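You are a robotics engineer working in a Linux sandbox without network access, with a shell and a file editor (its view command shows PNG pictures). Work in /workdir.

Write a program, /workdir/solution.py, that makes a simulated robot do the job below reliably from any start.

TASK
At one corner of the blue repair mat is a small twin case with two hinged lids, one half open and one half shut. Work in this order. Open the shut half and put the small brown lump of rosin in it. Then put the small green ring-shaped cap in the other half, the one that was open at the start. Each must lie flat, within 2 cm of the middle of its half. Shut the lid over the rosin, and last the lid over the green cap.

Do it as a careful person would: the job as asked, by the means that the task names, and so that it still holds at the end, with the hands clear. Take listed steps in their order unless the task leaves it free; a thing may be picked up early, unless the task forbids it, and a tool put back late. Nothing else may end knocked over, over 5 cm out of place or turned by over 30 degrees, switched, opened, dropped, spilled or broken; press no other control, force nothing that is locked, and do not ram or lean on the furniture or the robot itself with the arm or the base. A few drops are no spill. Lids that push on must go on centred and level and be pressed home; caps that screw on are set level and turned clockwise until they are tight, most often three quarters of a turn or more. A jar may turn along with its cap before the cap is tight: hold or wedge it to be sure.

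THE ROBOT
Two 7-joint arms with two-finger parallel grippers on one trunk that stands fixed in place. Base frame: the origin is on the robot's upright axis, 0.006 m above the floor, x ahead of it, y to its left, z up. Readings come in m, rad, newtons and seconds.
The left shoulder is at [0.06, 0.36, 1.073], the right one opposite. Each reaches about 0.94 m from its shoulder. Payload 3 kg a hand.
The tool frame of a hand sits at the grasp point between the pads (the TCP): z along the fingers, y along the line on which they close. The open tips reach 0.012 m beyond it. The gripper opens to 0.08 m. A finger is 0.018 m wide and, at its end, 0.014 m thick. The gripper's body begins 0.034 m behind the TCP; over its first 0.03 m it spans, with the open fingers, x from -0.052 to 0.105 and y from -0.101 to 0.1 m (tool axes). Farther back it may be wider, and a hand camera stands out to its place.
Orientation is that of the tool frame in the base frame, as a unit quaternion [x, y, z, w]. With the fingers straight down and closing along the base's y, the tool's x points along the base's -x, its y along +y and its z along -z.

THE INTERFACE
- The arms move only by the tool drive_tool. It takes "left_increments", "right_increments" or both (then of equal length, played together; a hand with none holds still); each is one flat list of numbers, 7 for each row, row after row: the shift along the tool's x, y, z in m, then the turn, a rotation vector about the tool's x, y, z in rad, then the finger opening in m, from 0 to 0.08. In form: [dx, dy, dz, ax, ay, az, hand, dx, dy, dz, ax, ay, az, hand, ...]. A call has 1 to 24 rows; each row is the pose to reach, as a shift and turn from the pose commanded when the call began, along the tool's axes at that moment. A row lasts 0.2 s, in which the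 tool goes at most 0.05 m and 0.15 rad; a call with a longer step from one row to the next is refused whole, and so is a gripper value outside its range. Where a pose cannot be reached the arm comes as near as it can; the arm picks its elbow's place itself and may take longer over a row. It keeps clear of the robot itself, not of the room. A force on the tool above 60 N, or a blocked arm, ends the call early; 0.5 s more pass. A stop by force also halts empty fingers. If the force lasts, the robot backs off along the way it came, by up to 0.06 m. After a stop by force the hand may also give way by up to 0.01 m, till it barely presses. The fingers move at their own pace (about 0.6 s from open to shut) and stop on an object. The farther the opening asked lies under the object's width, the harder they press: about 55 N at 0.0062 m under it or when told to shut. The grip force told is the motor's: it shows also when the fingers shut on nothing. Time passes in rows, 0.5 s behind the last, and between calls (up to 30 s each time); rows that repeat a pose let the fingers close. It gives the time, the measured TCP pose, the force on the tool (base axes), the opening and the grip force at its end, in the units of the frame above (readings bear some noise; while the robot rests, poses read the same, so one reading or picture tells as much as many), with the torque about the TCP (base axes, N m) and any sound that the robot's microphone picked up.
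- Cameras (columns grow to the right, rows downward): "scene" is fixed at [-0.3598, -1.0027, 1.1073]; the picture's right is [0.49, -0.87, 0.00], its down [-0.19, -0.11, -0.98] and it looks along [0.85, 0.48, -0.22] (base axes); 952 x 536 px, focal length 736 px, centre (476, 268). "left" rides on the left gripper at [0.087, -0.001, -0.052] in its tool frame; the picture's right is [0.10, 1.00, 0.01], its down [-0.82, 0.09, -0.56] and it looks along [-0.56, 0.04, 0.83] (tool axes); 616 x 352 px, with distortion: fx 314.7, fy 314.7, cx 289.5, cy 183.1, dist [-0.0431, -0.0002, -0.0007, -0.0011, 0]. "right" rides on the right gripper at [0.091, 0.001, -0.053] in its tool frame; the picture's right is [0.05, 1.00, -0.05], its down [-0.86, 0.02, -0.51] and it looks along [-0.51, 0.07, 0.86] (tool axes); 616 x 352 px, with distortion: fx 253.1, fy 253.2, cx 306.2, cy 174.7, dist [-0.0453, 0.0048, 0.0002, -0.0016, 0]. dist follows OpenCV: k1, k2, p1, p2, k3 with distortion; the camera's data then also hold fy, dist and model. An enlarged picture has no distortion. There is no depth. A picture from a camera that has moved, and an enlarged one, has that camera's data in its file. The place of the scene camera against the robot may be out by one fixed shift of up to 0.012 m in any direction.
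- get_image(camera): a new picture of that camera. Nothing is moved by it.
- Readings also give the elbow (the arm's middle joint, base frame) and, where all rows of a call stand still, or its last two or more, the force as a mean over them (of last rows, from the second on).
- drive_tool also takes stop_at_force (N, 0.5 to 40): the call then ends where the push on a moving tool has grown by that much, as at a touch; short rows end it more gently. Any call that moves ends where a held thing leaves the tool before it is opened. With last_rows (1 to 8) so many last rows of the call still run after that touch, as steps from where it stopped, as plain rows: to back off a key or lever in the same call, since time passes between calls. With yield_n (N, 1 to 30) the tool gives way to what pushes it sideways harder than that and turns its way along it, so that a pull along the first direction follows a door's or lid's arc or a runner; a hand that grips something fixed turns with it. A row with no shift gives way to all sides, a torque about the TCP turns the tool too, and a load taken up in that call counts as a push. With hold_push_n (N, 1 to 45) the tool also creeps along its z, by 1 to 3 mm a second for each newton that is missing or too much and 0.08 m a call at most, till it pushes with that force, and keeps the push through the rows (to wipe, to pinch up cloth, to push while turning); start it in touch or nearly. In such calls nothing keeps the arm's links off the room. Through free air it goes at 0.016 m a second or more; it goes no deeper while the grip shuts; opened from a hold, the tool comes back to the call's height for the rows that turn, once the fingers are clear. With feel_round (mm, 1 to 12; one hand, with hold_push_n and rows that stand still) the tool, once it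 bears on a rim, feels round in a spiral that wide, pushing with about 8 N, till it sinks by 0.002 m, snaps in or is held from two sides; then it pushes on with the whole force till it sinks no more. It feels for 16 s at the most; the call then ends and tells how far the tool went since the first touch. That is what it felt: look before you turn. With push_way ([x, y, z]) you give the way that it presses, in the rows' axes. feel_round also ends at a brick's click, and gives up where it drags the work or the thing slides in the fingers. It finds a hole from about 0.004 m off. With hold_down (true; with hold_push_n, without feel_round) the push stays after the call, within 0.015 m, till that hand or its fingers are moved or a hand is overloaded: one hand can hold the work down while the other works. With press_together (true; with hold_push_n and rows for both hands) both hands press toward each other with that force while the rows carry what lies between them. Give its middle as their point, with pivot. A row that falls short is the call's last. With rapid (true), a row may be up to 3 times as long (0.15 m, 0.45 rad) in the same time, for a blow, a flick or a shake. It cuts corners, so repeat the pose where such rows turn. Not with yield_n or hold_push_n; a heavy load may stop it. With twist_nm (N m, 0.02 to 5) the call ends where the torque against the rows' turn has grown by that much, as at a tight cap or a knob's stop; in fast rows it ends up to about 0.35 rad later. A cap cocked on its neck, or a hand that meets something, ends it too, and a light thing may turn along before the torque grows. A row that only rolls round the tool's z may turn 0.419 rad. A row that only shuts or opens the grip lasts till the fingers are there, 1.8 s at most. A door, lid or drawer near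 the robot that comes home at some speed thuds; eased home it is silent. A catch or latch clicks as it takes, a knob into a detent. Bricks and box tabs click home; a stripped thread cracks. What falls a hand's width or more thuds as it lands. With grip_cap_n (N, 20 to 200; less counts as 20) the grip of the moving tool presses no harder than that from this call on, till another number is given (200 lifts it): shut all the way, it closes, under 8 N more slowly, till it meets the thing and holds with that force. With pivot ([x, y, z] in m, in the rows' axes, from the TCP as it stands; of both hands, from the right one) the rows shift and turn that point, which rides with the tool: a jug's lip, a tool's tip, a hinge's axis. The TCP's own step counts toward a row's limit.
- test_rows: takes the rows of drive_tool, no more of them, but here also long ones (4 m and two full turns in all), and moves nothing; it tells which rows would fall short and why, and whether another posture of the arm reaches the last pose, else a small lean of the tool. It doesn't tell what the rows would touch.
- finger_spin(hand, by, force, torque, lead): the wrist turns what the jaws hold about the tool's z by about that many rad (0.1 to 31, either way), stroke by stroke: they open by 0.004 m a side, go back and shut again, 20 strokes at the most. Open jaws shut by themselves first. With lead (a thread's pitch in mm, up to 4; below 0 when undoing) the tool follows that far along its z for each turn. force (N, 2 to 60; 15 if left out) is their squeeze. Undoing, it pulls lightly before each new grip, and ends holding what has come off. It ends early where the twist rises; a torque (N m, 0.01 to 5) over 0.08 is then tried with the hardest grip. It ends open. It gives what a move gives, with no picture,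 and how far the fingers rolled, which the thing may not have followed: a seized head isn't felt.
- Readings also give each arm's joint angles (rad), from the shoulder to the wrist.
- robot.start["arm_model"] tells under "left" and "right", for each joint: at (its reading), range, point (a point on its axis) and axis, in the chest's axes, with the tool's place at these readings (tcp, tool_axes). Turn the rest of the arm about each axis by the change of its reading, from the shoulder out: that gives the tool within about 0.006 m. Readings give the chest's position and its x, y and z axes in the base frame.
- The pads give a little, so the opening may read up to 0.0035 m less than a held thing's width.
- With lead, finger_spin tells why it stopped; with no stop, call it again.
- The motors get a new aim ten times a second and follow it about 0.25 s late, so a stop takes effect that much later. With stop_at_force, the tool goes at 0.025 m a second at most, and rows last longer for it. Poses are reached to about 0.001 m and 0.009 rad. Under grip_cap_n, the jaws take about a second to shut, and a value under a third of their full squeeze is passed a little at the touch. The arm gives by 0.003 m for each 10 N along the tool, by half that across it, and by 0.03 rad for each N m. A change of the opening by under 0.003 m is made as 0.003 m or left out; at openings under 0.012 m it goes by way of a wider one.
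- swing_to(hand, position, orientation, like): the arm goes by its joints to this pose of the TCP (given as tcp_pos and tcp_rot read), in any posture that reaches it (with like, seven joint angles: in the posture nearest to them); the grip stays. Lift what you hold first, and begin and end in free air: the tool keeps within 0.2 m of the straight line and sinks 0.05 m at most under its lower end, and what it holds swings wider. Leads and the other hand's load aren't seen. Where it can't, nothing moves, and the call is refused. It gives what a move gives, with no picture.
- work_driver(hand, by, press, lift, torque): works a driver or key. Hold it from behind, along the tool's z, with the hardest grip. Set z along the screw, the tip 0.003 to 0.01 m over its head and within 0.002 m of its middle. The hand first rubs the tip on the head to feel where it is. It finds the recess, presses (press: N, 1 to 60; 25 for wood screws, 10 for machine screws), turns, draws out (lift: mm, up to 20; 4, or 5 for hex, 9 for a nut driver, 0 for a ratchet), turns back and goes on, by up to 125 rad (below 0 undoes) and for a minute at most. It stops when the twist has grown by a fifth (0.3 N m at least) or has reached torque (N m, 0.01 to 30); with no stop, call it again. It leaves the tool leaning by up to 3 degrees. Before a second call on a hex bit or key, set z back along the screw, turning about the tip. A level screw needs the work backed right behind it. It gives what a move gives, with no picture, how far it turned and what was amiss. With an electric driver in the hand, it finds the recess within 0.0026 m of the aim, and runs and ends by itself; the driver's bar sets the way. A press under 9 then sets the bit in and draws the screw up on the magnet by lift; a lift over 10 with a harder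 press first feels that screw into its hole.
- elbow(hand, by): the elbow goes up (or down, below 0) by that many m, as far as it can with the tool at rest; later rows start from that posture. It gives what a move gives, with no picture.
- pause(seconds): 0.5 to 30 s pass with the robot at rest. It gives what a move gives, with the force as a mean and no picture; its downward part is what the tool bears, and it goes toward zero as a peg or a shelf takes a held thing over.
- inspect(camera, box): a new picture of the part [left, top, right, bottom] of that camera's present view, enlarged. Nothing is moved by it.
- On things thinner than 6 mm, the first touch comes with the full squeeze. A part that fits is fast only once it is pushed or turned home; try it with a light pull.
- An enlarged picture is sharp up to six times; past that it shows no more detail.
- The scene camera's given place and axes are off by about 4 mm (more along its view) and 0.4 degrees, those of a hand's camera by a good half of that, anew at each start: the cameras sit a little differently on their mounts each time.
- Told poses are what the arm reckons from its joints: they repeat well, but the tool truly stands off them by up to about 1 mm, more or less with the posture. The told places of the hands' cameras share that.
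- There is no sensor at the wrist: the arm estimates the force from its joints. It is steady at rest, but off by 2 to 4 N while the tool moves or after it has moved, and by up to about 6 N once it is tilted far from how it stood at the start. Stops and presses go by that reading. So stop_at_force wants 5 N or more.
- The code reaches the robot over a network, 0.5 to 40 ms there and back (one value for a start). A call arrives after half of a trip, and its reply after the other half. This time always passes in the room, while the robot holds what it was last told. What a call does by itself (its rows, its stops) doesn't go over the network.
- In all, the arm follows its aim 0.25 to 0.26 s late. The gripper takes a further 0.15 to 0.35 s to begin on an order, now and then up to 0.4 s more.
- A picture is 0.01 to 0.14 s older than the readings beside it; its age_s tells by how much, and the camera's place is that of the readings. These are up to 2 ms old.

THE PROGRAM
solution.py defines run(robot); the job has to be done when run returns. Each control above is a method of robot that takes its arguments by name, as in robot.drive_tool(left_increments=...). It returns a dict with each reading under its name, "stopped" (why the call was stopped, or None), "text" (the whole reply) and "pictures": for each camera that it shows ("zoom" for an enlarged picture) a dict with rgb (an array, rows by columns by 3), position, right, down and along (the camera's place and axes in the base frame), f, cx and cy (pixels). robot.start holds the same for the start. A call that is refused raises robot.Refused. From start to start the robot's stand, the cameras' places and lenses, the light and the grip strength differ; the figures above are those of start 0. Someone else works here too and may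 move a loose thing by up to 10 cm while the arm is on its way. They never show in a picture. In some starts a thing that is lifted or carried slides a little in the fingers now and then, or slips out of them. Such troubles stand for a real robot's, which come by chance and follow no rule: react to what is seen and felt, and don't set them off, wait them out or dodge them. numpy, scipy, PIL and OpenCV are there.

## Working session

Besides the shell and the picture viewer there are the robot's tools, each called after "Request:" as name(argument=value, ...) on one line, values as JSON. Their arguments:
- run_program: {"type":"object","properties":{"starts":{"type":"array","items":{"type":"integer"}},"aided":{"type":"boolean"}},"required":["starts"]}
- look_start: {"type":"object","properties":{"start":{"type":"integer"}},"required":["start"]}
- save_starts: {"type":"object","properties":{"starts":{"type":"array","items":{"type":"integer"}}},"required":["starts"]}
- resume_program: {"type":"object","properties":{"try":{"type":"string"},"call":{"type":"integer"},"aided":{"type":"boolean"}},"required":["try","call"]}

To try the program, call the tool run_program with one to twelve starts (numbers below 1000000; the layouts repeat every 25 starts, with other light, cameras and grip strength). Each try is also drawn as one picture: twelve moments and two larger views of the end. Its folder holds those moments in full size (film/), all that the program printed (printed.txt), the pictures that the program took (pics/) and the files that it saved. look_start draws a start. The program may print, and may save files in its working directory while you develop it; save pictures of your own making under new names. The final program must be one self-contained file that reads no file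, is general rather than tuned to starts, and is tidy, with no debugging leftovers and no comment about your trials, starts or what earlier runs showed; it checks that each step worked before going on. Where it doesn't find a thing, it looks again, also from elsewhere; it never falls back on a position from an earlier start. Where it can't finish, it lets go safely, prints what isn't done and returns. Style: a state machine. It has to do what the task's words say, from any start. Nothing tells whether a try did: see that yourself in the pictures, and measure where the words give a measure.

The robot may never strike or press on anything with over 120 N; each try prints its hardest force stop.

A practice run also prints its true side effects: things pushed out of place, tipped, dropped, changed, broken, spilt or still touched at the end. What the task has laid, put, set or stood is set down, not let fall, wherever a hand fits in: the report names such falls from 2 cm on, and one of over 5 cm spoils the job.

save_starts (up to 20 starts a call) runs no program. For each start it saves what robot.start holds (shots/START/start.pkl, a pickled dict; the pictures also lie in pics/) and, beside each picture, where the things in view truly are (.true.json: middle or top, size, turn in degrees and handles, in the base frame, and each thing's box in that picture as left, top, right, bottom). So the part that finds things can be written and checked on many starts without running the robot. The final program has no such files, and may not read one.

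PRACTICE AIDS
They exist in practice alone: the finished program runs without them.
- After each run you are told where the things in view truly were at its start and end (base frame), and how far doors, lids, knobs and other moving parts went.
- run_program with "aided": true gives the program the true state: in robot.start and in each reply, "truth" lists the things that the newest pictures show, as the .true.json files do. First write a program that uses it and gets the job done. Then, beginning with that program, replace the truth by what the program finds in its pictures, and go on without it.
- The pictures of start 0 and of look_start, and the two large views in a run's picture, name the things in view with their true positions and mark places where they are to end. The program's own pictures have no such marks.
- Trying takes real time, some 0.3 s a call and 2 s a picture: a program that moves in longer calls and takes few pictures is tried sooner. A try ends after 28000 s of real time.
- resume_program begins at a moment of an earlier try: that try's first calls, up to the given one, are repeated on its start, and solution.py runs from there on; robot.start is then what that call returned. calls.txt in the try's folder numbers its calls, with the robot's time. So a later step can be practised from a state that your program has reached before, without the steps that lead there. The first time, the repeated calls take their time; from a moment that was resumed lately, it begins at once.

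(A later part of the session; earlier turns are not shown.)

```bash
cd /workdir && sed -n 271,530p src/e_job.py; cat dev/hook.py; cat mk.sh
```

```text
        self.look_at_case()
        if self.angles[WIDE] < AJAR / 2:
            return self.pry_catch
        if self.angles[WIDE] < STEEP - 13:
            return self.lift_lid
        if min(self.angles.values()) < UPRIGHT:
            return self.push_lid_open
        self.tick_off("open the shut half")
        return self.search_item

    def lift_lid(self):
        """Pinches the free lid by its front corners and turns with it as far as the arm allows."""
        self.attempt("lift the lid", 10)
        arm, span, start = self.arm, WIDE.left - WIDE.right, self.angles[WIDE]
        corner = lid_point(LID_LENGTH - 5 * MM, start, WIDE.middle[1], LID_Z / 2)
        hinge = self.frame.to_base(HINGE)
        options = []
        for ahead, end, slip in itertools.product(range(0, 45, 3), np.arange(STEEP, start + 5, -3), (0.0, 0.8)):
            axes = attitude(0, ahead)
            x, y, z = corner + axes @ mm(-4, 0, 6) - UP * tip_extent(axes, 0.0, UP)
            pinch = self.tips_at([x, y, max(z, RIM_Z + MM)], axes)
            swings = np.radians(np.linspace(0, end - start, 2 + int((end - start) / 4)))[:, None] * self.frame.axes[:, 1]
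            arc = [pinch.turned_about(self.frame.to_base(corner), -slip * swing).turned_about(hinge, swing)
                   for swing in swings]
            options.append((STEEP - end + 0.1 * abs(2 * ahead + start - end) + 100 * slip,
                            self.over_to(pinch.raised(10 * MM)) + arc, end))
        path, end = self.choose(options, "swing the lid")
        self.drive(path[:3], opening=span + 10 * MM)
        arm.travel(path[3], step=2 * MM, stop_at_force=TOUCH_FORCE)
        arm.set_fingers(span - 5 * MM, grip_cap_n=GENTLE_GRIP)
        if abs(arm.width - span) < 3 * MM:
            arm.move(*path[4:], stop_at_force=15)
            self.angles[WIDE] = end
        arm.set_fingers(span + 10 * MM)
        return self.check_opening

    def push_lid_open(self):
        """Pushes the less open lid back with shut fingers."""
        self.attempt("push the lid open", 5)
        half = min(self.angles, key=self.angles.get)
        y, start = half.middle[1] - 10 * MM, self.angles[half]
        before = lid_point(LID_LENGTH + 5 * MM, min(start, 90), y)[0] - 4 * MM
        options = []
        for yaw, lean in itertools.product((90, 0), [lean for lean in LEANS if start + lean[0] >= STEEP]):
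            axes = attitude(yaw, *lean)
            reach, rise = tip_extent(axes, 0.0, [1, 0, 0]), 2 * tip_extent(axes, 0.0, UP)
            end = lid_point(32 * MM, WIDE_OPEN, y) - [reach, 0, rise / 2]
            first = self.tips_at([before - reach, y, end[2]], axes)
            options.append((0.4 * np.hypot(*lean), self.over_to(first) + [self.tips_at(end, axes)]))
        path, = self.choose(options, "push the lid open")
        self.drive(path[:3], opening=0.0)
        self.arm.travel(path[3], step=3 * MM, stop_at_force=8)
        self.arm.travel(Pose(self.arm.pose.position - 8 * MM * self.frame.axes[:, 0], path[3].axes))
        self.angles[half] = WIDE_OPEN
        return self.check_opening

    # -- states: putting an item away

    def search_item(self):
        tries = self.attempt("find the " + self.item.name, 12)
        self.go_to_view(*SEARCH_VIEWS[tries % len(SEARCH_VIEWS)])
        view = self.arm.look().remounted(self.mount)
        guesses = find_item(view, self.frame, self.item, mm(-330, -260), mm(60, 70))[:4]
        closer = [self.look_near(guess.centre, 0.022) for guess in guesses if guess.misfit < guesses[0].misfit + 0.5]
        self.sighting = min(filter(None, closer), key=lambda seen: seen.misfit, default=None)
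        return self.measure_item if self.sighting else self.search_item

    def measure_item(self):
        """Takes a close look from nearly straight above, where the item's height hardly matters."""
        x, y, _ = self.sighting.centre
        self.go_to_view([x, min(y - 50 * MM, -110 * MM), 155 * MM], 90)
        self.sighting = self.look_near(self.sighting.centre, 0.04)
        if self.sighting is None:
            return self.search_item
        return self.next_item if lies_in_place(self.item, self.sighting) else self.pick_item

    def grasp_options(self):
        item, seen = self.item, self.sighting
        clutter = np.vstack([seen.clutter, case_edges(self.angles)[:, :3]])
        grasps = [(yaw, item.width, 0.0) for yaw in range(-30, 151, 15)]
        if item.length > item.width:
            grasps = [((seen.heading + quarter + 40) % 180 - 40, width, cost)
                      for quarter, width, cost in ((0, item.width, 0.0), (90, item.length, 6.0))]
        for (yaw, width, cost), spare in itertools.product(grasps, mm(14, 7)):
            opening = width + spare
            x, y, _ = np.abs((clutter - seen.centre) @ attitude(yaw)).T
            under = np.sum((x < FINGER_HALF_WIDTH + 2 * MM) & (y < opening / 2 + FINGER_THICKNESS + 2 * MM))
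            cost += 0.02 * abs(yaw - 90) + 0.5 * under - 0.3 * spare / MM
            for lean in LEANS:
                axes = attitude(yaw, *lean)
                pose = self.tips_at([*seen.centre[:2], FLOOR_Z], axes, opening)
                yield cost + 3 * tip_extent(axes, opening, UP) / MM, pose, opening

    def pick_item(self):
        self.attempt("pick up the " + self.item.name, 8)
        arm, hover = self.arm, 16 * MM
        options = [(cost, self.over_to(pose.raised(hover))) for cost, pose, _ in self.grasp_options()]
        self.drive(self.choose(options, "the " + self.item.name)[0], opening=0.05, rest=1)
        close = self.look_near(self.sighting.centre, 0.03)
        if close is None or np.linalg.norm(close.centre - self.sighting.centre) > 6 * MM:
            return self.search_item
        options = [(cost, [pose.raised(hover), pose.raised(9 * MM), pose], opening)
                   for cost, pose, opening in self.grasp_options()]
        path, opening = self.choose(options, "the " + self.item.name)
        self.drive(path[:1], opening=opening, rest=2)
        arm.travel(path[1])
        self.lower(16 * MM)
        arm.move(arm.aim.raised(0.8 * MM))
        arm.set_fingers(0.0, grip_cap_n=GENTLE_GRIP)
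        if not 0.7 * self.item.width < arm.width < 1.25 * self.item.length:
            arm.set_fingers(opening)
            return self.search_item
        self.held_width = arm.width
        return self.carry_item

    def holding(self):
        return self.arm.width > 0.5 * self.item.height

    def carry_item(self):
        """Carries the item low, round the other half if it can, and sets it down in its own.

        Where the fingers do not fit between the walls, they come down on the rim.
        """
        arm, half, width = self.arm, self.item.half, self.held_width
        fits = half.inside[1] > width + 2 * FINGER_THICKNESS + 6 * MM
        yaws, ground = ((0,), FLOOR_Z) if fits else (range(75, 136, 15), RIM_Z)
        lanes = mm(-30) if half is WIDE else mm(-95, -66, -30)
        lifted = arm.pose.raised(max(CARRY_Z - self.tips()[2], 5 * MM))
        options = []
        for yaw, lean, short, (rank, lane) in itertools.product(yaws, LEANS, (0, 1), enumerate(lanes)):
            axes = attitude(yaw, *lean)
            x, y, _ = half.middle - mm(2, 0, 0) - short * mm(3, 2 if fits else 4, 0)
            points = [(lane, WIDE.right - 20 * MM, CARRY_Z), (lane, y - 15 * MM, CARRY_Z), (x, y, CARRY_Z), (x, y, ground)]
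            if self.tips()[1] > WIDE.right and self.tips()[0] > lanes[0]:
                points = points[2:]
            cost = tip_extent(axes, width, UP) / MM + 0.1 * np.hypot(*lean) + 1.5 * short + 4 * rank
            options.append((cost, [lifted, *(self.tips_at(point, axes, width) for point in points)]))
        path, = self.choose(options, "the " + half.name)
        stopped = arm.travel(path[0], step=0.01) or arm.move(*path[1:-1], step=0.025)
        if not stopped and self.holding():
            arm.travel(path[-2].raised(-4 * MM))
            self.lower(CARRY_Z - ground + 3 * MM)
            arm.move(arm.aim.raised(0.8 * MM))
            arm.set_fingers(arm.width + 6 * MM)
            arm.travel(arm.pose.raised(15 * MM), step=5 * MM)
        elif self.holding():
            self.attempt("carry the " + self.item.name, 3)
            return self.carry_item
        self.held_width = None
        return self.check_item

    def check_item(self):
        self.look_at_case()
        if min(self.angles.values()) < STEEP + 20:
            return self.check_opening
        self.sighting = self.look_near(self.item.half.middle, 0.035)
        if self.sighting is None:
            return self.search_item
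        return self.next_item if lies_in_place(self.item, self.sighting) else self.measure_item

    def next_item(self):
        self.tick_off(f"put the {self.item.name} in")
        if self.item is ROSIN:
            self.item = CAP
            return self.search_item
        self.item, self.arm.clicked = ROSIN, False
        rosin = self.look_near(WIDE.middle, 0.035)
        return self.swing_lid_down if rosin and lies_in_place(ROSIN, rosin) else self.search_item

    # -- states: shutting

    def swing_lid_down(self):
        """Sweeps the lid down from behind, with shut fingers or the open hand's far finger."""
        half = self.half
        self.attempt("swing down the lid of the " + half.name, 5)
        behind = max(lid_point(radius, self.angles[half], 0.0, LID_Z)[0] for radius in mm(30, 52)) + 4 * MM
        options = []
        for opening, yaw, lean, short in itertools.product((0.0, 0.08), (90, 105), LEANS, mm(0, 12)):
            axes, y = attitude(yaw, *lean), half.middle[1] - short
            contact = axes @ [0.0, -opening / 2 if opening else FINGER_THICKNESS, TIP]
            start = behind + FINGER_HALF_WIDTH * abs(axes[0, 0]) + 16 * MM * np.tan(np.radians(lean[0]))
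            sweep = [self.at_height(Pose(self.frame.to_base([x, y, z] - contact), self.frame.axes @ axes), 6 * MM)
                     for x, z in [(start, 33 * MM), *mm([-20, 33], [-40, 15])]]
            x, _, z = self.frame.from_base(sweep[-1].position) + contact
            end = np.degrees(np.arctan2(z - LID_Z, -x))
            if end < min(self.angles[half] - 8, 43):
                cost = 0.4 * np.hypot(*lean) + 0.2 * short / MM + 0.05 * yaw + 40 * opening + 0.3 * end
                options.append((cost, self.over_to(sweep[0]) + sweep[1:], opening, end))
        path, opening, end = self.choose(options, "the back of the lid")
        self.drive(path[:2], opening=opening)
        self.arm.travel(*path[2:], step=5 * MM, stop_at_force=12)
        self.angles[half] = end
        return self.check_shutting

    def press_lid_home(self):
        """Presses on the lid's front, harder step by step, till its catch clicks."""
        half, arm = self.half, self.arm
        self.attempt("shut the " + half.name, 4)
        options = []
        for yaw, lean, short in itertools.product((90, 105), LEANS, mm(0, 10)):
            axes = attitude(yaw, *lean)
            front = [MM - LID_LENGTH + tip_extent(axes, 0.0, [1, 0, 0]), half.middle[1] - short, 32 * MM]
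            above = self.tips_at(front, axes)
            options.append((0.4 * np.hypot(*lean) + 0.2 * short / MM + 0.05 * yaw,
                            [*self.over_to(above), above.raised(-23 * MM), above.raised(-30 * MM)]))
        path, = self.choose(options, "the front of the lid")
        self.drive(path[:2], opening=0.0)
        arm.travel(path[2])
        arm.move(path[3], step=4 * MM, stop_at_force=12)
        self.lower(14 * MM)
        for _ in range(20):
            if arm.clicked or np.linalg.norm(arm.force) > PRESS_LIMIT or self.tips()[2] > 8 * MM:
                break
            ease = np.append(arm.force[:2] * 0.1 * MM, -2.5 * MM)
            if arm.move(Pose(arm.aim.position + ease, arm.aim.axes), step=1.5 * MM):
                break
        arm.move(path[2], step=0.01)
        self.angles[half] = AJAR
        return self.check_shutting

    def check_shutting(self):
        self.look_at_case()
        angle, clicked, self.arm.clicked = self.angles[self.half], self.arm.clicked, False
        if angle > LOW:
            return self.swing_lid_down
        if angle > (3.0 if clicked else 1.2):
            return self.press_lid_home
        self.angles[self.half] = 0.0
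        self.tick_off("shut the " + self.half.name)
        if self.half is WIDE:
            self.half = NARROW
            return self.swing_lid_down if self.angles[NARROW] > LOW else self.press_lid_home
        return self.withdraw

    # -- states: ending

    def withdraw(self):
        self.go_to_view(mm(-175, -190, 235), 60)

    def give_up(self):
        """Sets down what is held, where the hand is, and moves clear."""
        if self.arm is None:
            return
        try:
            if self.held_width is not None and self.holding():
                self.arm.aim = self.arm.pose
                self.lower(self.tips()[2] - TABLE_Z + 4 * MM)
            self.arm.set_fingers(self.arm.width + 8 * MM)
            self.withdraw()
        except (Trouble, self.robot.Refused) as trouble:
            print("The hand stays where it is:", trouble)


def run(robot):
    Job(robot).run()


# ======== development wrapper (never part of the final program)
import pickle, time, traceback, inspect as _insp
np.set_printoptions(precision=1, suppress=True, linewidth=200)
_f = open('out.txt', 'w'); _S = {'T': {}, 'rec': [], 'job': None, 't': 0}
def _log(*a): print(*a, file=_f, flush=True)
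def _true():
    T = _S['T']
    try:
        O = (np.array(T['left screw box lid']['pivot']) + T['right screw box lid']['pivot']) / 2
        d = O - T['silicone repair mat']['centre']
        return Frame(*O, np.arctan2(d[1], d[0]) - np.arctan2(156.7, 150))
    except KeyError: return None
def _take(r):
    for t in r.get('truth') or []: _S['T'][t['name']] = t
class _Robot:
    def __init__(s, r): s._r = r; s.start = r.start; s.Refused = r.Refused; _take(r.start)
    def __getattr__(s, n):
        def call(**k):
            r = getattr(s._r, n)(**k); _take(r); _S['t'] = r.get('t', _S['t']); _S['r'] = r
            return r
        return call
def _wrap(owner, name, after=None, before=None):
    g = owner[name] if isinstance(owner, dict) else getattr(owner, name)
    def w(*a, **k):
        if before: before(*a, **k)
        r = g(*a, **k)
        if after: after(r, *a, **k)
        return r
    w.__name__ = name
    if isinstance(owner, dict): owner[name] = w
    else: setattr(owner, name, w)
def _play(r, arm, poses, opening=None, **k):
    j = _S['job']
    if j.arm is not arm: return _log('  idle', arm.side, arm.pose.position * 1000, r)
    A = j.frame.axes.T @ arm.pose.axes
    heard = [l for l in _S['r']['text'].split('\n') if l.startswith('heard')]
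    _log('  t%.1f n%d tips' % (_S['t'], len(poses)), j.tips() * 1000, 'att', np.degrees([np.arctan2(-A[1, 0], -A[0, 0]), np.arcsin(A[0, 2]), np.arcsin(A[1, 2])]), 'w%.1f g%.0f' % (arm.width * 1000, _S['r'][arm.side + '_grip_force']), 'F', arm.force @ j.frame.axes, 'M', arm.torque @ j.frame.axes, 'q4 %.2f' % arm.joints[3], (r or '')[11:75].replace(' hand)', ')').replace('the force on the tool changed by as much', 'touch'), *heard)
_wrap(Arm, 'play', _play)
_wrap(Arm, 'take_posture', lambda r, a, q: _log('  posture got', a.joints.round(2).tolist()), lambda a, q: _log('  posture', a.joints.round(2).tolist(), q.round(2).tolist()))
def _ferr(f):
    t = _true()
    return '' if t is None else (t.from_base(f.origin) * 1000, round(float(np.degrees(np.angle(np.exp(1j * (f.yaw - t.yaw))))), 1))
_wrap(globals(), 'find_mat', lambda r, v: _log('  mat', r and _ferr(r)))
_wrap(globals(), 'fit_case', lambda r, m, h=None: (_log('  fit', _ferr(r[0]), 'mount', r[1] * 1000, 'res', np.array([np.median(abs(x.errors(*r))) for x in m])), _S['rec'].append(('fit', r[0].__dict__, r[1], h))))
_wrap(Job, 'match_case', lambda r, j, d, m: (_log('  match %.2f' % r.share, _ferr(r.frame)), _S['rec'].append(('match', r.view.__dict__, r.frame.__dict__, m, [a for a in j.angles.values()], dict(_S['T'])))))
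def _lid(r, v, f, h):
    t = _S['T'].get(('right' if h is WIDE else 'left') + ' screw box lid', {}).get('now')
    _log('  lid', h.name, r, 'true', t); _S['rec'].append(('lid', v.__dict__, f.__dict__, h.name, t, r))
_wrap(globals(), 'lid_angle', _lid)
def _item(r, v, f, it, lo, hi, *a, **k):
    t = _S['T'].get('rosin lump' if it is ROSIN else 'green tube cap')
    _log('  item', it.name, [(x.centre[:2] * 1000, round(float(x.heading)), round(float(x.misfit), 2)) for x in r[:3]], 'true', t and (f.from_base(t['centre']) * 1000, round(t['yaw'] - float(np.degrees(f.yaw))), t['tilt']))
    _S['rec'].append(('item', v.__dict__, f.__dict__, it.name, lo, hi, t, r and tuple(r[0][:3])))
_wrap(globals(), 'find_item', _item)
for _n, _g in list(vars(Job).items()):
    if callable(_g) and len(_insp.signature(_g).parameters) == 1 and _n not in ('tips', 'holding', 'left_tip_height', 'grasp_options', 'run', 'look_at_case'):
        _wrap(Job, _n, before=lambda j, n=_n: _log('STATE', n, 't', _S['t']))
def run(robot):
    j = _S['job'] = Job(_Robot(robot))
    try: j.run()
    except Exception: _log(traceback.format_exc()); print('CRASH')
    _log('END', j.to_do, dict(j.visits))
    pickle.dump(_S['rec'], open('rec.pkl', 'wb'))
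#!/bin/bash
cd /workdir; cat src/*.py "$@" > solution.py; python3 -m py_compile solution.py
```

Request:
run_program(starts=[5,7,9,11,14,29], aided=true)

```text
start 5: the program ran to its end; ended at 116 s after 76 calls; force stops 0; side effects: none; picture: runs/015_start5/film.png
truly, at the start (base frame, m): right screw box lid middle [0.82, -0.237, 0.783], turned to -0.0 degrees (shut 0.0, open 110.0); rosin lump middle [0.698, -0.193, 0.779], turned -133.0 degrees; silicone repair mat middle [0.639, -0.249, 0.778], turned -132.0 degrees; green tube cap middle [0.643, -0.151, 0.777], turned -122.0 degrees; left screw box lid middle [0.879, -0.218, 0.804], turned to 110.0 degrees (shut 0.0, open 110.0); alcohol bottle cap middle [0.784, -0.046, 0.952], turned -43.0 degrees; laptop lid middle [0.608, -0.72, 0.997], turned to 122.0 degrees (shut 0.0, open 130.0); alcohol bottle middle [0.784, -0.046, 0.862], turned -43.0 degrees; nozzle cap middle [0.66, -0.502, 0.889], turned 179.0 degrees; laptop's Fn key middle [0.611, -0.548, 0.846], slid to -0.0 (shut 0.0, open 0.002); laptop's Home key middle [0.597, -0.563, 0.846], slid to -0.0 (shut 0.0, open 0.002); laptop's Shift key middle [0.63, -0.556, 0.854], slid to -0.0 (shut 0.0, open 0.002); laptop's Z key middle [0.606, -0.581, 0.854], slid to -0.0 (shut 0.0, open 0.002); laptop's Ctrl key middle [0.626, -0.532, 0.846], slid to -0.0 (shut 0.0, open 0.002); laptop's Alt key middle [0.582, -0.579, 0.846], slid to -0.0 (shut 0.0, open 0.002); laptop's A key middle [0.628, -0.587, 0.862], slid to -0.0 (shut 0.0, open 0.002)
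truly, at the end (base frame, m): right screw box lid middle [0.826, -0.23, 0.783], turned to -0.0 degrees (shut 0.0, open 110.0); rosin lump middle [0.703, -0.189, 0.779], turned -132.0 degrees; silicone repair mat middle [0.645, -0.245, 0.778], turned -131.0 degrees; green tube cap middle [0.647, -0.148, 0.777], turned -121.0 degrees; left screw box lid middle [0.885, -0.21, 0.804], turned to 110.0 degrees (shut 0.0, open 110.0); alcohol bottle cap middle [0.785, -0.044, 0.952], turned -44.0 degrees; spare logic board middle [0.786, -0.211, 0.777], turned -129.0 degrees; phone back cover middle [0.728, -0.118, 0.779], turned -132.0 degrees; camera module middle [0.797, -0.19, 0.777], turned 57.0 degrees; SIM tray middle [0.727, -0.098, 0.778], turned -143.0 degrees; alcohol bottle middle [0.785, -0.044, 0.862], turned -44.0 degrees; spare charging board middle [0.82, -0.168, 0.777], turned -154.0 degrees; opened phone middle [0.526, -0.262, 0.781], turned -135.0 degrees; board cover plate middle [0.83, -0.144, 0.779], turned -139.0 degrees; old phone battery middle [0.519, -0.27, 0.781], turned -135.0 degrees; toothpick middle [0.638, -0.423, 0.776], turned -48.0 degrees
truly, parts that move: right screw box lid turns from 0 (shut) to 110 (open) degrees: -0 at the start, -0 to 0.1 on the way, -0 at the end; left screw box lid turns from 0 (shut) to 110 (open) degrees: 110 at the start, 110 to 110 on the way, 110 at the end; laptop lid turns from 0 (shut) to 130 (open) degrees: 122 at the start, 122 to 122 on the way, 122 at the end; laptop's Fn key slides from 0 (shut) to 2 (open) mm: -0 at the start, -0 to -0 on the way, -0 at the end; laptop's Home key slides from 0 (shut) to 2 (open) mm: -0 at the start, -0 to -0 on the way, -0 at the end; laptop's Shift key slides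 from 0 (shut) to 2 (open) mm: -0 at the start, -0 to -0 on the way, -0 at the end; laptop's Z key slides from 0 (shut) to 2 (open) mm: -0 at the start, -0 to -0 on the way, -0 at the end; laptop's Ctrl key slides from 0 (shut) to 2 (open) mm: -0 at the start, -0 to -0 on the way, -0 at the end
Stopped: could not free the lid from its catch
Not done: open the shut half; put the rosin in; put the green cap in; shut the wide half; shut the narrow half

start 7: the program ran to its end; ended at 187 s after 128 calls; force stops 0; side effects: none; picture: runs/015_start7/film.png
truly, at the start (base frame, m): right screw box lid middle [0.855, -0.278, 0.782], turned to -0.0 degrees (shut 0.0, open 110.0); rosin lump middle [0.734, -0.232, 0.778], turned -134.0 degrees; silicone repair mat middle [0.674, -0.287, 0.778], turned -133.0 degrees; green tube cap middle [0.676, -0.186, 0.777], turned 39.0 degrees; left screw box lid middle [0.915, -0.26, 0.804], turned to 110.0 degrees (shut 0.0, open 110.0); alcohol bottle cap middle [0.826, -0.089, 0.952], turned -39.0 degrees; nozzle cap middle [0.691, -0.541, 0.889], turned 178.0 degrees; laptop's Ctrl key middle [0.656, -0.57, 0.846], slid to -0.0 (shut 0.0, open 0.002); laptop's Fn key middle [0.642, -0.585, 0.846], slid to -0.0 (shut 0.0, open 0.002); laptop's Home key middle [0.627, -0.6, 0.846], slid to -0.0 (shut 0.0, open 0.002); laptop's Shift key middle [0.66, -0.594, 0.854], slid to -0.0 (shut 0.0, open 0.002); green screwdriver middle [0.494, -0.406, 0.779], turned 161.0 degrees; laptop's Alt key middle [0.612, -0.616, 0.846], slid to -0.0 (shut 0.0, open 0.002); bamboo toothbrush middle [0.498, -0.395, 0.783], turned -16.0 degrees; laptop's Caps key middle [0.678, -0.603, 0.862], slid to -0.0 (shut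 0.0, open 0.002); laptop's Z key middle [0.636, -0.619, 0.854], slid to -0.0 (shut 0.0, open 0.002)
truly, at the end (base frame, m): right screw box lid middle [0.855, -0.279, 0.782], turned to 0.0 degrees (shut 0.0, open 110.0); rosin lump middle [0.852, -0.276, 0.778], turned 133.0 degrees; silicone repair mat middle [0.674, -0.288, 0.778], turned -133.0 degrees; green tube cap middle [0.89, -0.239, 0.777], turned 37.0 degrees; left screw box lid middle [0.892, -0.24, 0.782], turned to -0.0 degrees (shut 0.0, open 110.0); alcohol bottle cap middle [0.826, -0.089, 0.952], turned -39.0 degrees; spare logic board middle [0.817, -0.259, 0.777], turned -132.0 degrees; phone back cover middle [0.762, -0.163, 0.779], turned -134.0 degrees; camera module middle [0.829, -0.238, 0.777], turned 56.0 degrees; SIM tray middle [0.762, -0.142, 0.777], turned -145.0 degrees; alcohol bottle middle [0.826, -0.089, 0.862], turned -39.0 degrees; spare charging board middle [0.853, -0.217, 0.777], turned -156.0 degrees; opened phone middle [0.556, -0.3, 0.781], turned -137.0 degrees; board cover plate middle [0.864, -0.194, 0.779], turned -140.0 degrees; old phone battery middle [0.548, -0.308, 0.781], turned -137.0 degrees; antenna board middle [0.647, -0.467, 0.778], turned -41.0 degrees
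truly, parts that move: right screw box lid turns from 0 (shut) to 110 (open) degrees: -0 at the start, -0 to 108.2 on the way, 0 at the end; left screw box lid turns from 0 (shut) to 110 (open) degrees: 110 at the start, -0 to 110 on the way, -0 at the end; laptop's Ctrl key slides from 0 (shut) to 2 (open) mm: -0 at the start, -0 to -0 on the way, -0 at the end; laptop's Fn key slides from 0 (shut) to 2 (open) mm: -0 at the start, -0 to -0 on the way, -0 at the end; laptop's Home key slides from 0 (shut) to 2 (open) mm: -0 at the start, -0 to -0 on the way, -0 at the end; laptop's Shift key slides from 0 (shut) to 2 (open) mm: -0 at the start, -0 to -0 on the way, -0 at the end; laptop's Alt key slides from 0 (shut) to 2 (open) mm: -0 at the start, -0 to -0 on the way, -0 at the end; laptop's Caps key slides from 0 (shut) to 2 (open) mm: -0 at the start, -0 to -0 on the way, -0 at the end
Done.

start 9: the program ran to its end; ended at 182 s after 123 calls; force stops 0; side effects: none; picture: runs/015_start9/film.png
truly, at the start (base frame, m): right screw box lid middle [0.791, -0.399, 0.787], turned to -0.0 degrees (shut 0.0, open 110.0); rosin lump middle [0.676, -0.339, 0.783], turned -141.0 degrees; silicone repair mat middle [0.61, -0.387, 0.782], turned -140.0 degrees; green tube cap middle [0.628, -0.289, 0.782], turned -137.0 degrees; left screw box lid middle [0.85, -0.386, 0.809], turned to 102.4 degrees (shut 0.0, open 110.0); alcohol bottle cap middle [0.779, -0.2, 0.956], turned -41.0 degrees; alcohol bottle middle [0.779, -0.2, 0.866], turned -41.0 degrees; yellow-capped screwdriver middle [0.39, -0.438, 0.784], turned 151.0 degrees; bamboo toothbrush middle [0.422, -0.472, 0.787], turned -23.0 degrees; green screwdriver middle [0.417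, -0.482, 0.784], turned 154.0 degrees; curved paper cutting middle [0.299, -0.496, 0.78], its own corners [[0.287, -0.484, 0.78], [0.282, -0.486, 0.78], [0.307, -0.515, 0.78], [0.317, -0.504, 0.78]], 100% lying open; old phone battery middle [0.482, -0.391, 0.785], turned -144.0 degrees; plastic pry sheet middle [0.335, -0.541, 0.78], its own corners [[0.341, -0.51, 0.78], [0.303, -0.537, 0.78], [0.346, -0.585, 0.78], [0.376, -0.549, 0.78]], 100% lying open; long paper cutting middle [0.379, -0.553, 0.779], its own corners [[0.381, -0.514, 0.777], [0.356, -0.585, 0.78], [0.368, -0.585, 0.78], [0.397, -0.531, 0.777]], 100% lying open; nozzle cap middle [0.596, -0.64, 0.893], turned 171.0 degrees; opened phone middle [0.491, -0.385, 0.785], turned -144.0 degrees
truly, at the end (base frame, m): right screw box lid middle [0.792, -0.398, 0.787], turned to -0.0 degrees (shut 0.0, open 110.0); rosin lump middle [0.789, -0.395, 0.783], turned 120.0 degrees; silicone repair mat middle [0.611, -0.386, 0.782], turned -139.0 degrees; green tube cap middle [0.83, -0.363, 0.782], turned -136.0 degrees; left screw box lid middle [0.832, -0.363, 0.787], turned to -0.0 degrees (shut 0.0, open 110.0); alcohol bottle cap middle [0.779, -0.2, 0.956], turned -41.0 degrees; spare logic board middle [0.756, -0.373, 0.781], turned -138.0 degrees; phone back cover middle [0.712, -0.272, 0.784], turned -140.0 degrees; camera module middle [0.77, -0.354, 0.781], turned 49.0 degrees; SIM tray middle [0.715, -0.252, 0.782], turned -152.0 degrees; spare charging board middle [0.796, -0.336, 0.781], turned -163.0 degrees; alcohol bottle middle [0.779, -0.2, 0.866], turned -41.0 degrees; opened phone middle [0.492, -0.385, 0.785], turned -144.0 degrees; board cover plate middle [0.809, -0.314, 0.783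], turned -147.0 degrees; old phone battery middle [0.483, -0.392, 0.785], turned -144.0 degrees; toothpick middle [0.578, -0.562, 0.781], turned -55.0 degrees
truly, parts that move: right screw box lid turns from 0 (shut) to 110 (open) degrees: -0 at the start, -0 to 105.5 on the way, -0 at the end; left screw box lid turns from 0 (shut) to 110 (open) degrees: 102.4 at the start, -0 to 109.9 on the way, -0 at the end; left desk drawer slides from 0 (shut) to 310 (open) mm: 0 at the start, 0 to 0 on the way, 0 at the end
Done.

start 11: the program ran to its end; ended at 185 s after 122 calls; force stops 0; side effects: none; picture: runs/015_start11/film.png
truly, at the start (base frame, m): right screw box lid middle [0.825, -0.313, 0.799], turned to -0.0 degrees (shut 0.0, open 110.0); rosin lump middle [0.706, -0.263, 0.795], turned -136.0 degrees; silicone repair mat middle [0.644, -0.317, 0.795], turned -134.0 degrees; green tube cap middle [0.648, -0.222, 0.794], turned 40.0 degrees; left screw box lid middle [0.884, -0.295, 0.822], turned to 105.2 degrees (shut 0.0, open 110.0); yellow-capped screwdriver middle [0.43, -0.388, 0.796], turned 156.0 degrees; old phone battery middle [0.517, -0.333, 0.798], turned -139.0 degrees; bamboo toothbrush middle [0.465, -0.419, 0.799], turned -18.0 degrees; opened phone middle [0.526, -0.326, 0.797], turned -139.0 degrees; green screwdriver middle [0.461, -0.43, 0.796], turned 160.0 degrees; alcohol bottle cap middle [0.798, -0.12, 0.968], turned -46.0 degrees; curved paper cutting middle [0.345, -0.455, 0.792], its own corners [[0.331, -0.443, 0.792], [0.327, -0.446, 0.792], [0.354, -0.473, 0.792], [0.363, -0.461, 0.792]], 100% lying open; long paper cutting middle [0.429, -0.503, 0.791], its own corners [[0.427,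 -0.465, 0.789], [0.41, -0.538, 0.792], [0.421, -0.536, 0.792], [0.445, -0.481, 0.789]], 100% lying open; plastic pry sheet middle [0.384, -0.496, 0.792], its own corners [[0.388, -0.464, 0.792], [0.352, -0.495, 0.792], [0.399, -0.538, 0.792], [0.426, -0.5, 0.792]], 100% lying open; front camera module middle [0.556, -0.489, 0.794], turned -86.0 degrees; nozzle cap middle [0.654, -0.57, 0.906], turned 176.0 degrees
truly, at the end (base frame, m): right screw box lid middle [0.824, -0.314, 0.799], turned to -0.0 degrees (shut 0.0, open 110.0); rosin lump middle [0.821, -0.312, 0.795], turned 130.0 degrees; silicone repair mat middle [0.642, -0.317, 0.795], turned -135.0 degrees; green tube cap middle [0.852, -0.272, 0.794], turned 23.0 degrees; left screw box lid middle [0.861, -0.276, 0.799], turned to -0.0 degrees (shut 0.0, open 110.0); alcohol bottle cap middle [0.798, -0.12, 0.968], turned -46.0 degrees; spare logic board middle [0.786, -0.292, 0.794], turned -133.0 degrees; phone back cover middle [0.734, -0.195, 0.796], turned -135.0 degrees; camera module middle [0.798, -0.272, 0.794], turned 54.0 degrees; SIM tray middle [0.735, -0.174, 0.794], turned -147.0 degrees; alcohol bottle middle [0.798, -0.12, 0.879], turned -46.0 degrees; spare charging board middle [0.823, -0.251, 0.794], turned -158.0 degrees; opened phone middle [0.524, -0.326, 0.797], turned -139.0 degrees; board cover plate middle [0.834, -0.228, 0.796], turned -142.0 degrees; old phone battery middle [0.516, -0.333, 0.798], turned -139.0 degrees; antenna board middle [0.611, -0.496, 0.795], turned -43.0 degrees
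truly, parts that move: right screw box lid turns from 0 (shut) to 110 (open) degrees: -0 at the start, -0 to 107.3 on the way, -0 at the end; left screw box lid turns from 0 (shut) to 110 (open) degrees: 105.2 at the start, -0 to 105.2 on the way, -0 at the end; left desk drawer slides from 0 (shut) to 310 (open) mm: 0 at the start, 0 to 0 on the way, 0 at the end
Done.

start 14: the program ran to its end; ended at 119 s after 80 calls; force stops 0; side effects: none; picture: runs/015_start14/film.png
truly, at the start (base frame, m): right screw box lid middle [0.767, -0.296, 0.791], turned to -0.0 degrees (shut 0.0, open 110.0); rosin lump middle [0.645, -0.25, 0.787], turned -134.0 degrees; silicone repair mat middle [0.585, -0.305, 0.786], turned -133.0 degrees; green tube cap middle [0.592, -0.205, 0.786], turned 35.0 degrees; left screw box lid middle [0.825, -0.277, 0.813], turned to 106.1 degrees (shut 0.0, open 110.0); nozzle cap middle [0.603, -0.559, 0.898], turned 178.0 degrees; green screwdriver middle [0.406, -0.424, 0.788], turned 161.0 degrees; bamboo toothbrush middle [0.409, -0.413, 0.791], turned -16.0 degrees; yellow-capped screwdriver middle [0.374, -0.383, 0.788], turned 158.0 degrees; laptop's Ctrl key middle [0.568, -0.588, 0.854], slid to -0.0 (shut 0.0, open 0.002); front camera module middle [0.502, -0.48, 0.786], turned -84.0 degrees; laptop's Fn key middle [0.553, -0.603, 0.854], slid to -0.0 (shut 0.0, open 0.002); long paper cutting middle [0.376, -0.499, 0.783], its own corners [[0.373, -0.46, 0.781], [0.358, -0.534, 0.784], [0.37, -0.532, 0.784], [0.391, -0.475, 0.781]], 100% lying open; old phone battery middle [0.459, -0.326, 0.789], turned -137.0 degrees; laptop's Home key middle [0.539, -0.618, 0.854], slid to -0.0 (shut 0.0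, open 0.002); SIM card middle [0.509, -0.496, 0.784], turned -112.0 degrees
truly, at the end (base frame, m): right screw box lid middle [0.769, -0.294, 0.791], turned to -0.0 degrees (shut 0.0, open 110.0); rosin lump middle [0.647, -0.249, 0.787], turned -134.0 degrees; silicone repair mat middle [0.588, -0.304, 0.786], turned -132.0 degrees; green tube cap middle [0.593, -0.204, 0.786], turned 36.0 degrees; left screw box lid middle [0.827, -0.274, 0.813], turned to 106.2 degrees (shut 0.0, open 110.0); alcohol bottle cap middle [0.737, -0.107, 0.96], turned -41.0 degrees; spare logic board middle [0.73, -0.273, 0.785], turned -131.0 degrees; phone back cover middle [0.674, -0.179, 0.788], turned -133.0 degrees; camera module middle [0.742, -0.253, 0.786], turned 56.0 degrees; SIM tray middle [0.674, -0.158, 0.786], turned -145.0 degrees; alcohol bottle middle [0.737, -0.107, 0.871], turned -41.0 degrees; spare charging board middle [0.765, -0.232, 0.786], turned -156.0 degrees; opened phone middle [0.469, -0.318, 0.789], turned -137.0 degrees; board cover plate middle [0.776, -0.208, 0.788], turned -140.0 degrees; old phone battery middle [0.461, -0.325, 0.789], turned -137.0 degrees; toothpick middle [0.576, -0.483, 0.785], turned -48.0 degrees
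truly, parts that move: right screw box lid turns from 0 (shut) to 110 (open) degrees: -0 at the start, -0 to 0.1 on the way, -0 at the end; left screw box lid turns from 0 (shut) to 110 (open) degrees: 106.1 at the start, 106.1 to 106.2 on the way, 106.2 at the end; laptop's Ctrl key slides from 0 (shut) to 2 (open) mm: -0 at the start, -0 to -0 on the way, -0 at the end; laptop's Fn key slides from 0 (shut) to 2 (open) mm: -0 at the start, -0 to -0 on the way, -0 at the end; laptop's Home key slides from 0 (shut) to 2 (open) mm: -0 at the start, -0 to -0 on the way, -0 at the end; left desk drawer slides from 0 (shut) to 310 (open) mm: 0 at the start, 0 to 0 on the way, 0 at the end
Stopped: could not free the lid from its catch
Not done: open the shut half; put the rosin in; put the green cap in; shut the wide half; shut the narrow half

start 29: the program ran to its end; ended at 122 s after 80 calls; force stops 0; side effects: none; picture: runs/015_start29/film.png
truly, at the start (base frame, m): right screw box lid middle [0.776, 0.307, 0.794], turned to -0.0 degrees (shut 0.0, open 110.0); rosin lump middle [0.654, 0.265, 0.79], turned -94.0 degrees; silicone repair mat middle [0.644, 0.184, 0.789], turned -93.0 degrees; green tube cap middle [0.58, 0.256, 0.789], turned -108.0 degrees; left screw box lid middle [0.807, 0.36, 0.817], turned to 101.8 degrees (shut 0.0, open 110.0); alcohol bottle cap middle [0.624, 0.435, 0.963], turned -16.0 degrees; alcohol bottle middle [0.624, 0.435, 0.874], turned -16.0 degrees; SIM tray middle [0.617, 0.352, 0.789], turned -105.0 degrees; phone back cover middle [0.63, 0.336, 0.791], turned -93.0 degrees; curved paper cutting middle [0.512, -0.118, 0.787], its own corners [[0.494, -0.119, 0.787], [0.492, -0.123, 0.787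], [0.531, -0.125, 0.787], [0.53, -0.111, 0.787]], 100% lying open; yellow-capped screwdriver middle [0.531, -0.012, 0.791], turned -162.0 degrees
truly, at the end (base frame, m): right screw box lid middle [0.774, 0.323, 0.794], turned to -0.0 degrees (shut 0.0, open 110.0); rosin lump middle [0.654, 0.275, 0.79], turned -92.0 degrees; silicone repair mat middle [0.646, 0.195, 0.789], turned -91.0 degrees; green tube cap middle [0.579, 0.264, 0.789], turned -106.0 degrees; left screw box lid middle [0.803, 0.377, 0.817], turned to 101.8 degrees (shut 0.0, open 110.0); alcohol bottle cap middle [0.619, 0.436, 0.964], turned -3.0 degrees; spare logic board middle [0.732, 0.31, 0.788], turned -90.0 degrees; phone back cover middle [0.627, 0.344, 0.791], turned -92.0 degrees; camera module middle [0.727, 0.333, 0.789], turned 98.0 degrees; SIM tray middle [0.615, 0.357, 0.789], turned -104.0 degrees; alcohol bottle middle [0.618, 0.437, 0.875], turned -3.0 degrees; spare charging board middle [0.731, 0.365, 0.789], turned -114.0 degrees; opened phone middle [0.566, 0.104, 0.792], turned -95.0 degrees; board cover plate middle [0.723, 0.392, 0.791], turned -100.0 degrees; old phone battery middle [0.565, 0.093, 0.792], turned -95.0 degrees; toothpick middle [0.755, 0.056, 0.788], turned 0.0 degrees
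truly, parts that move: right screw box lid turns from 0 (shut) to 110 (open) degrees: -0 at the start, -0 to 0.1 on the way, -0 at the end; left screw box lid turns from 0 (shut) to 110 (open) degrees: 101.8 at the start, 101.8 to 101.8 on the way, 101.8 at the end; left desk drawer slides from 0 (shut) to 310 (open) mm: 0 at the start, 0 to 0 on the way, 0 at the end
Stopped: could not free the lid from its catch
Not done: open the shut half; put the rosin in; put the green cap in; shut the wide half; shut the narrow half
```

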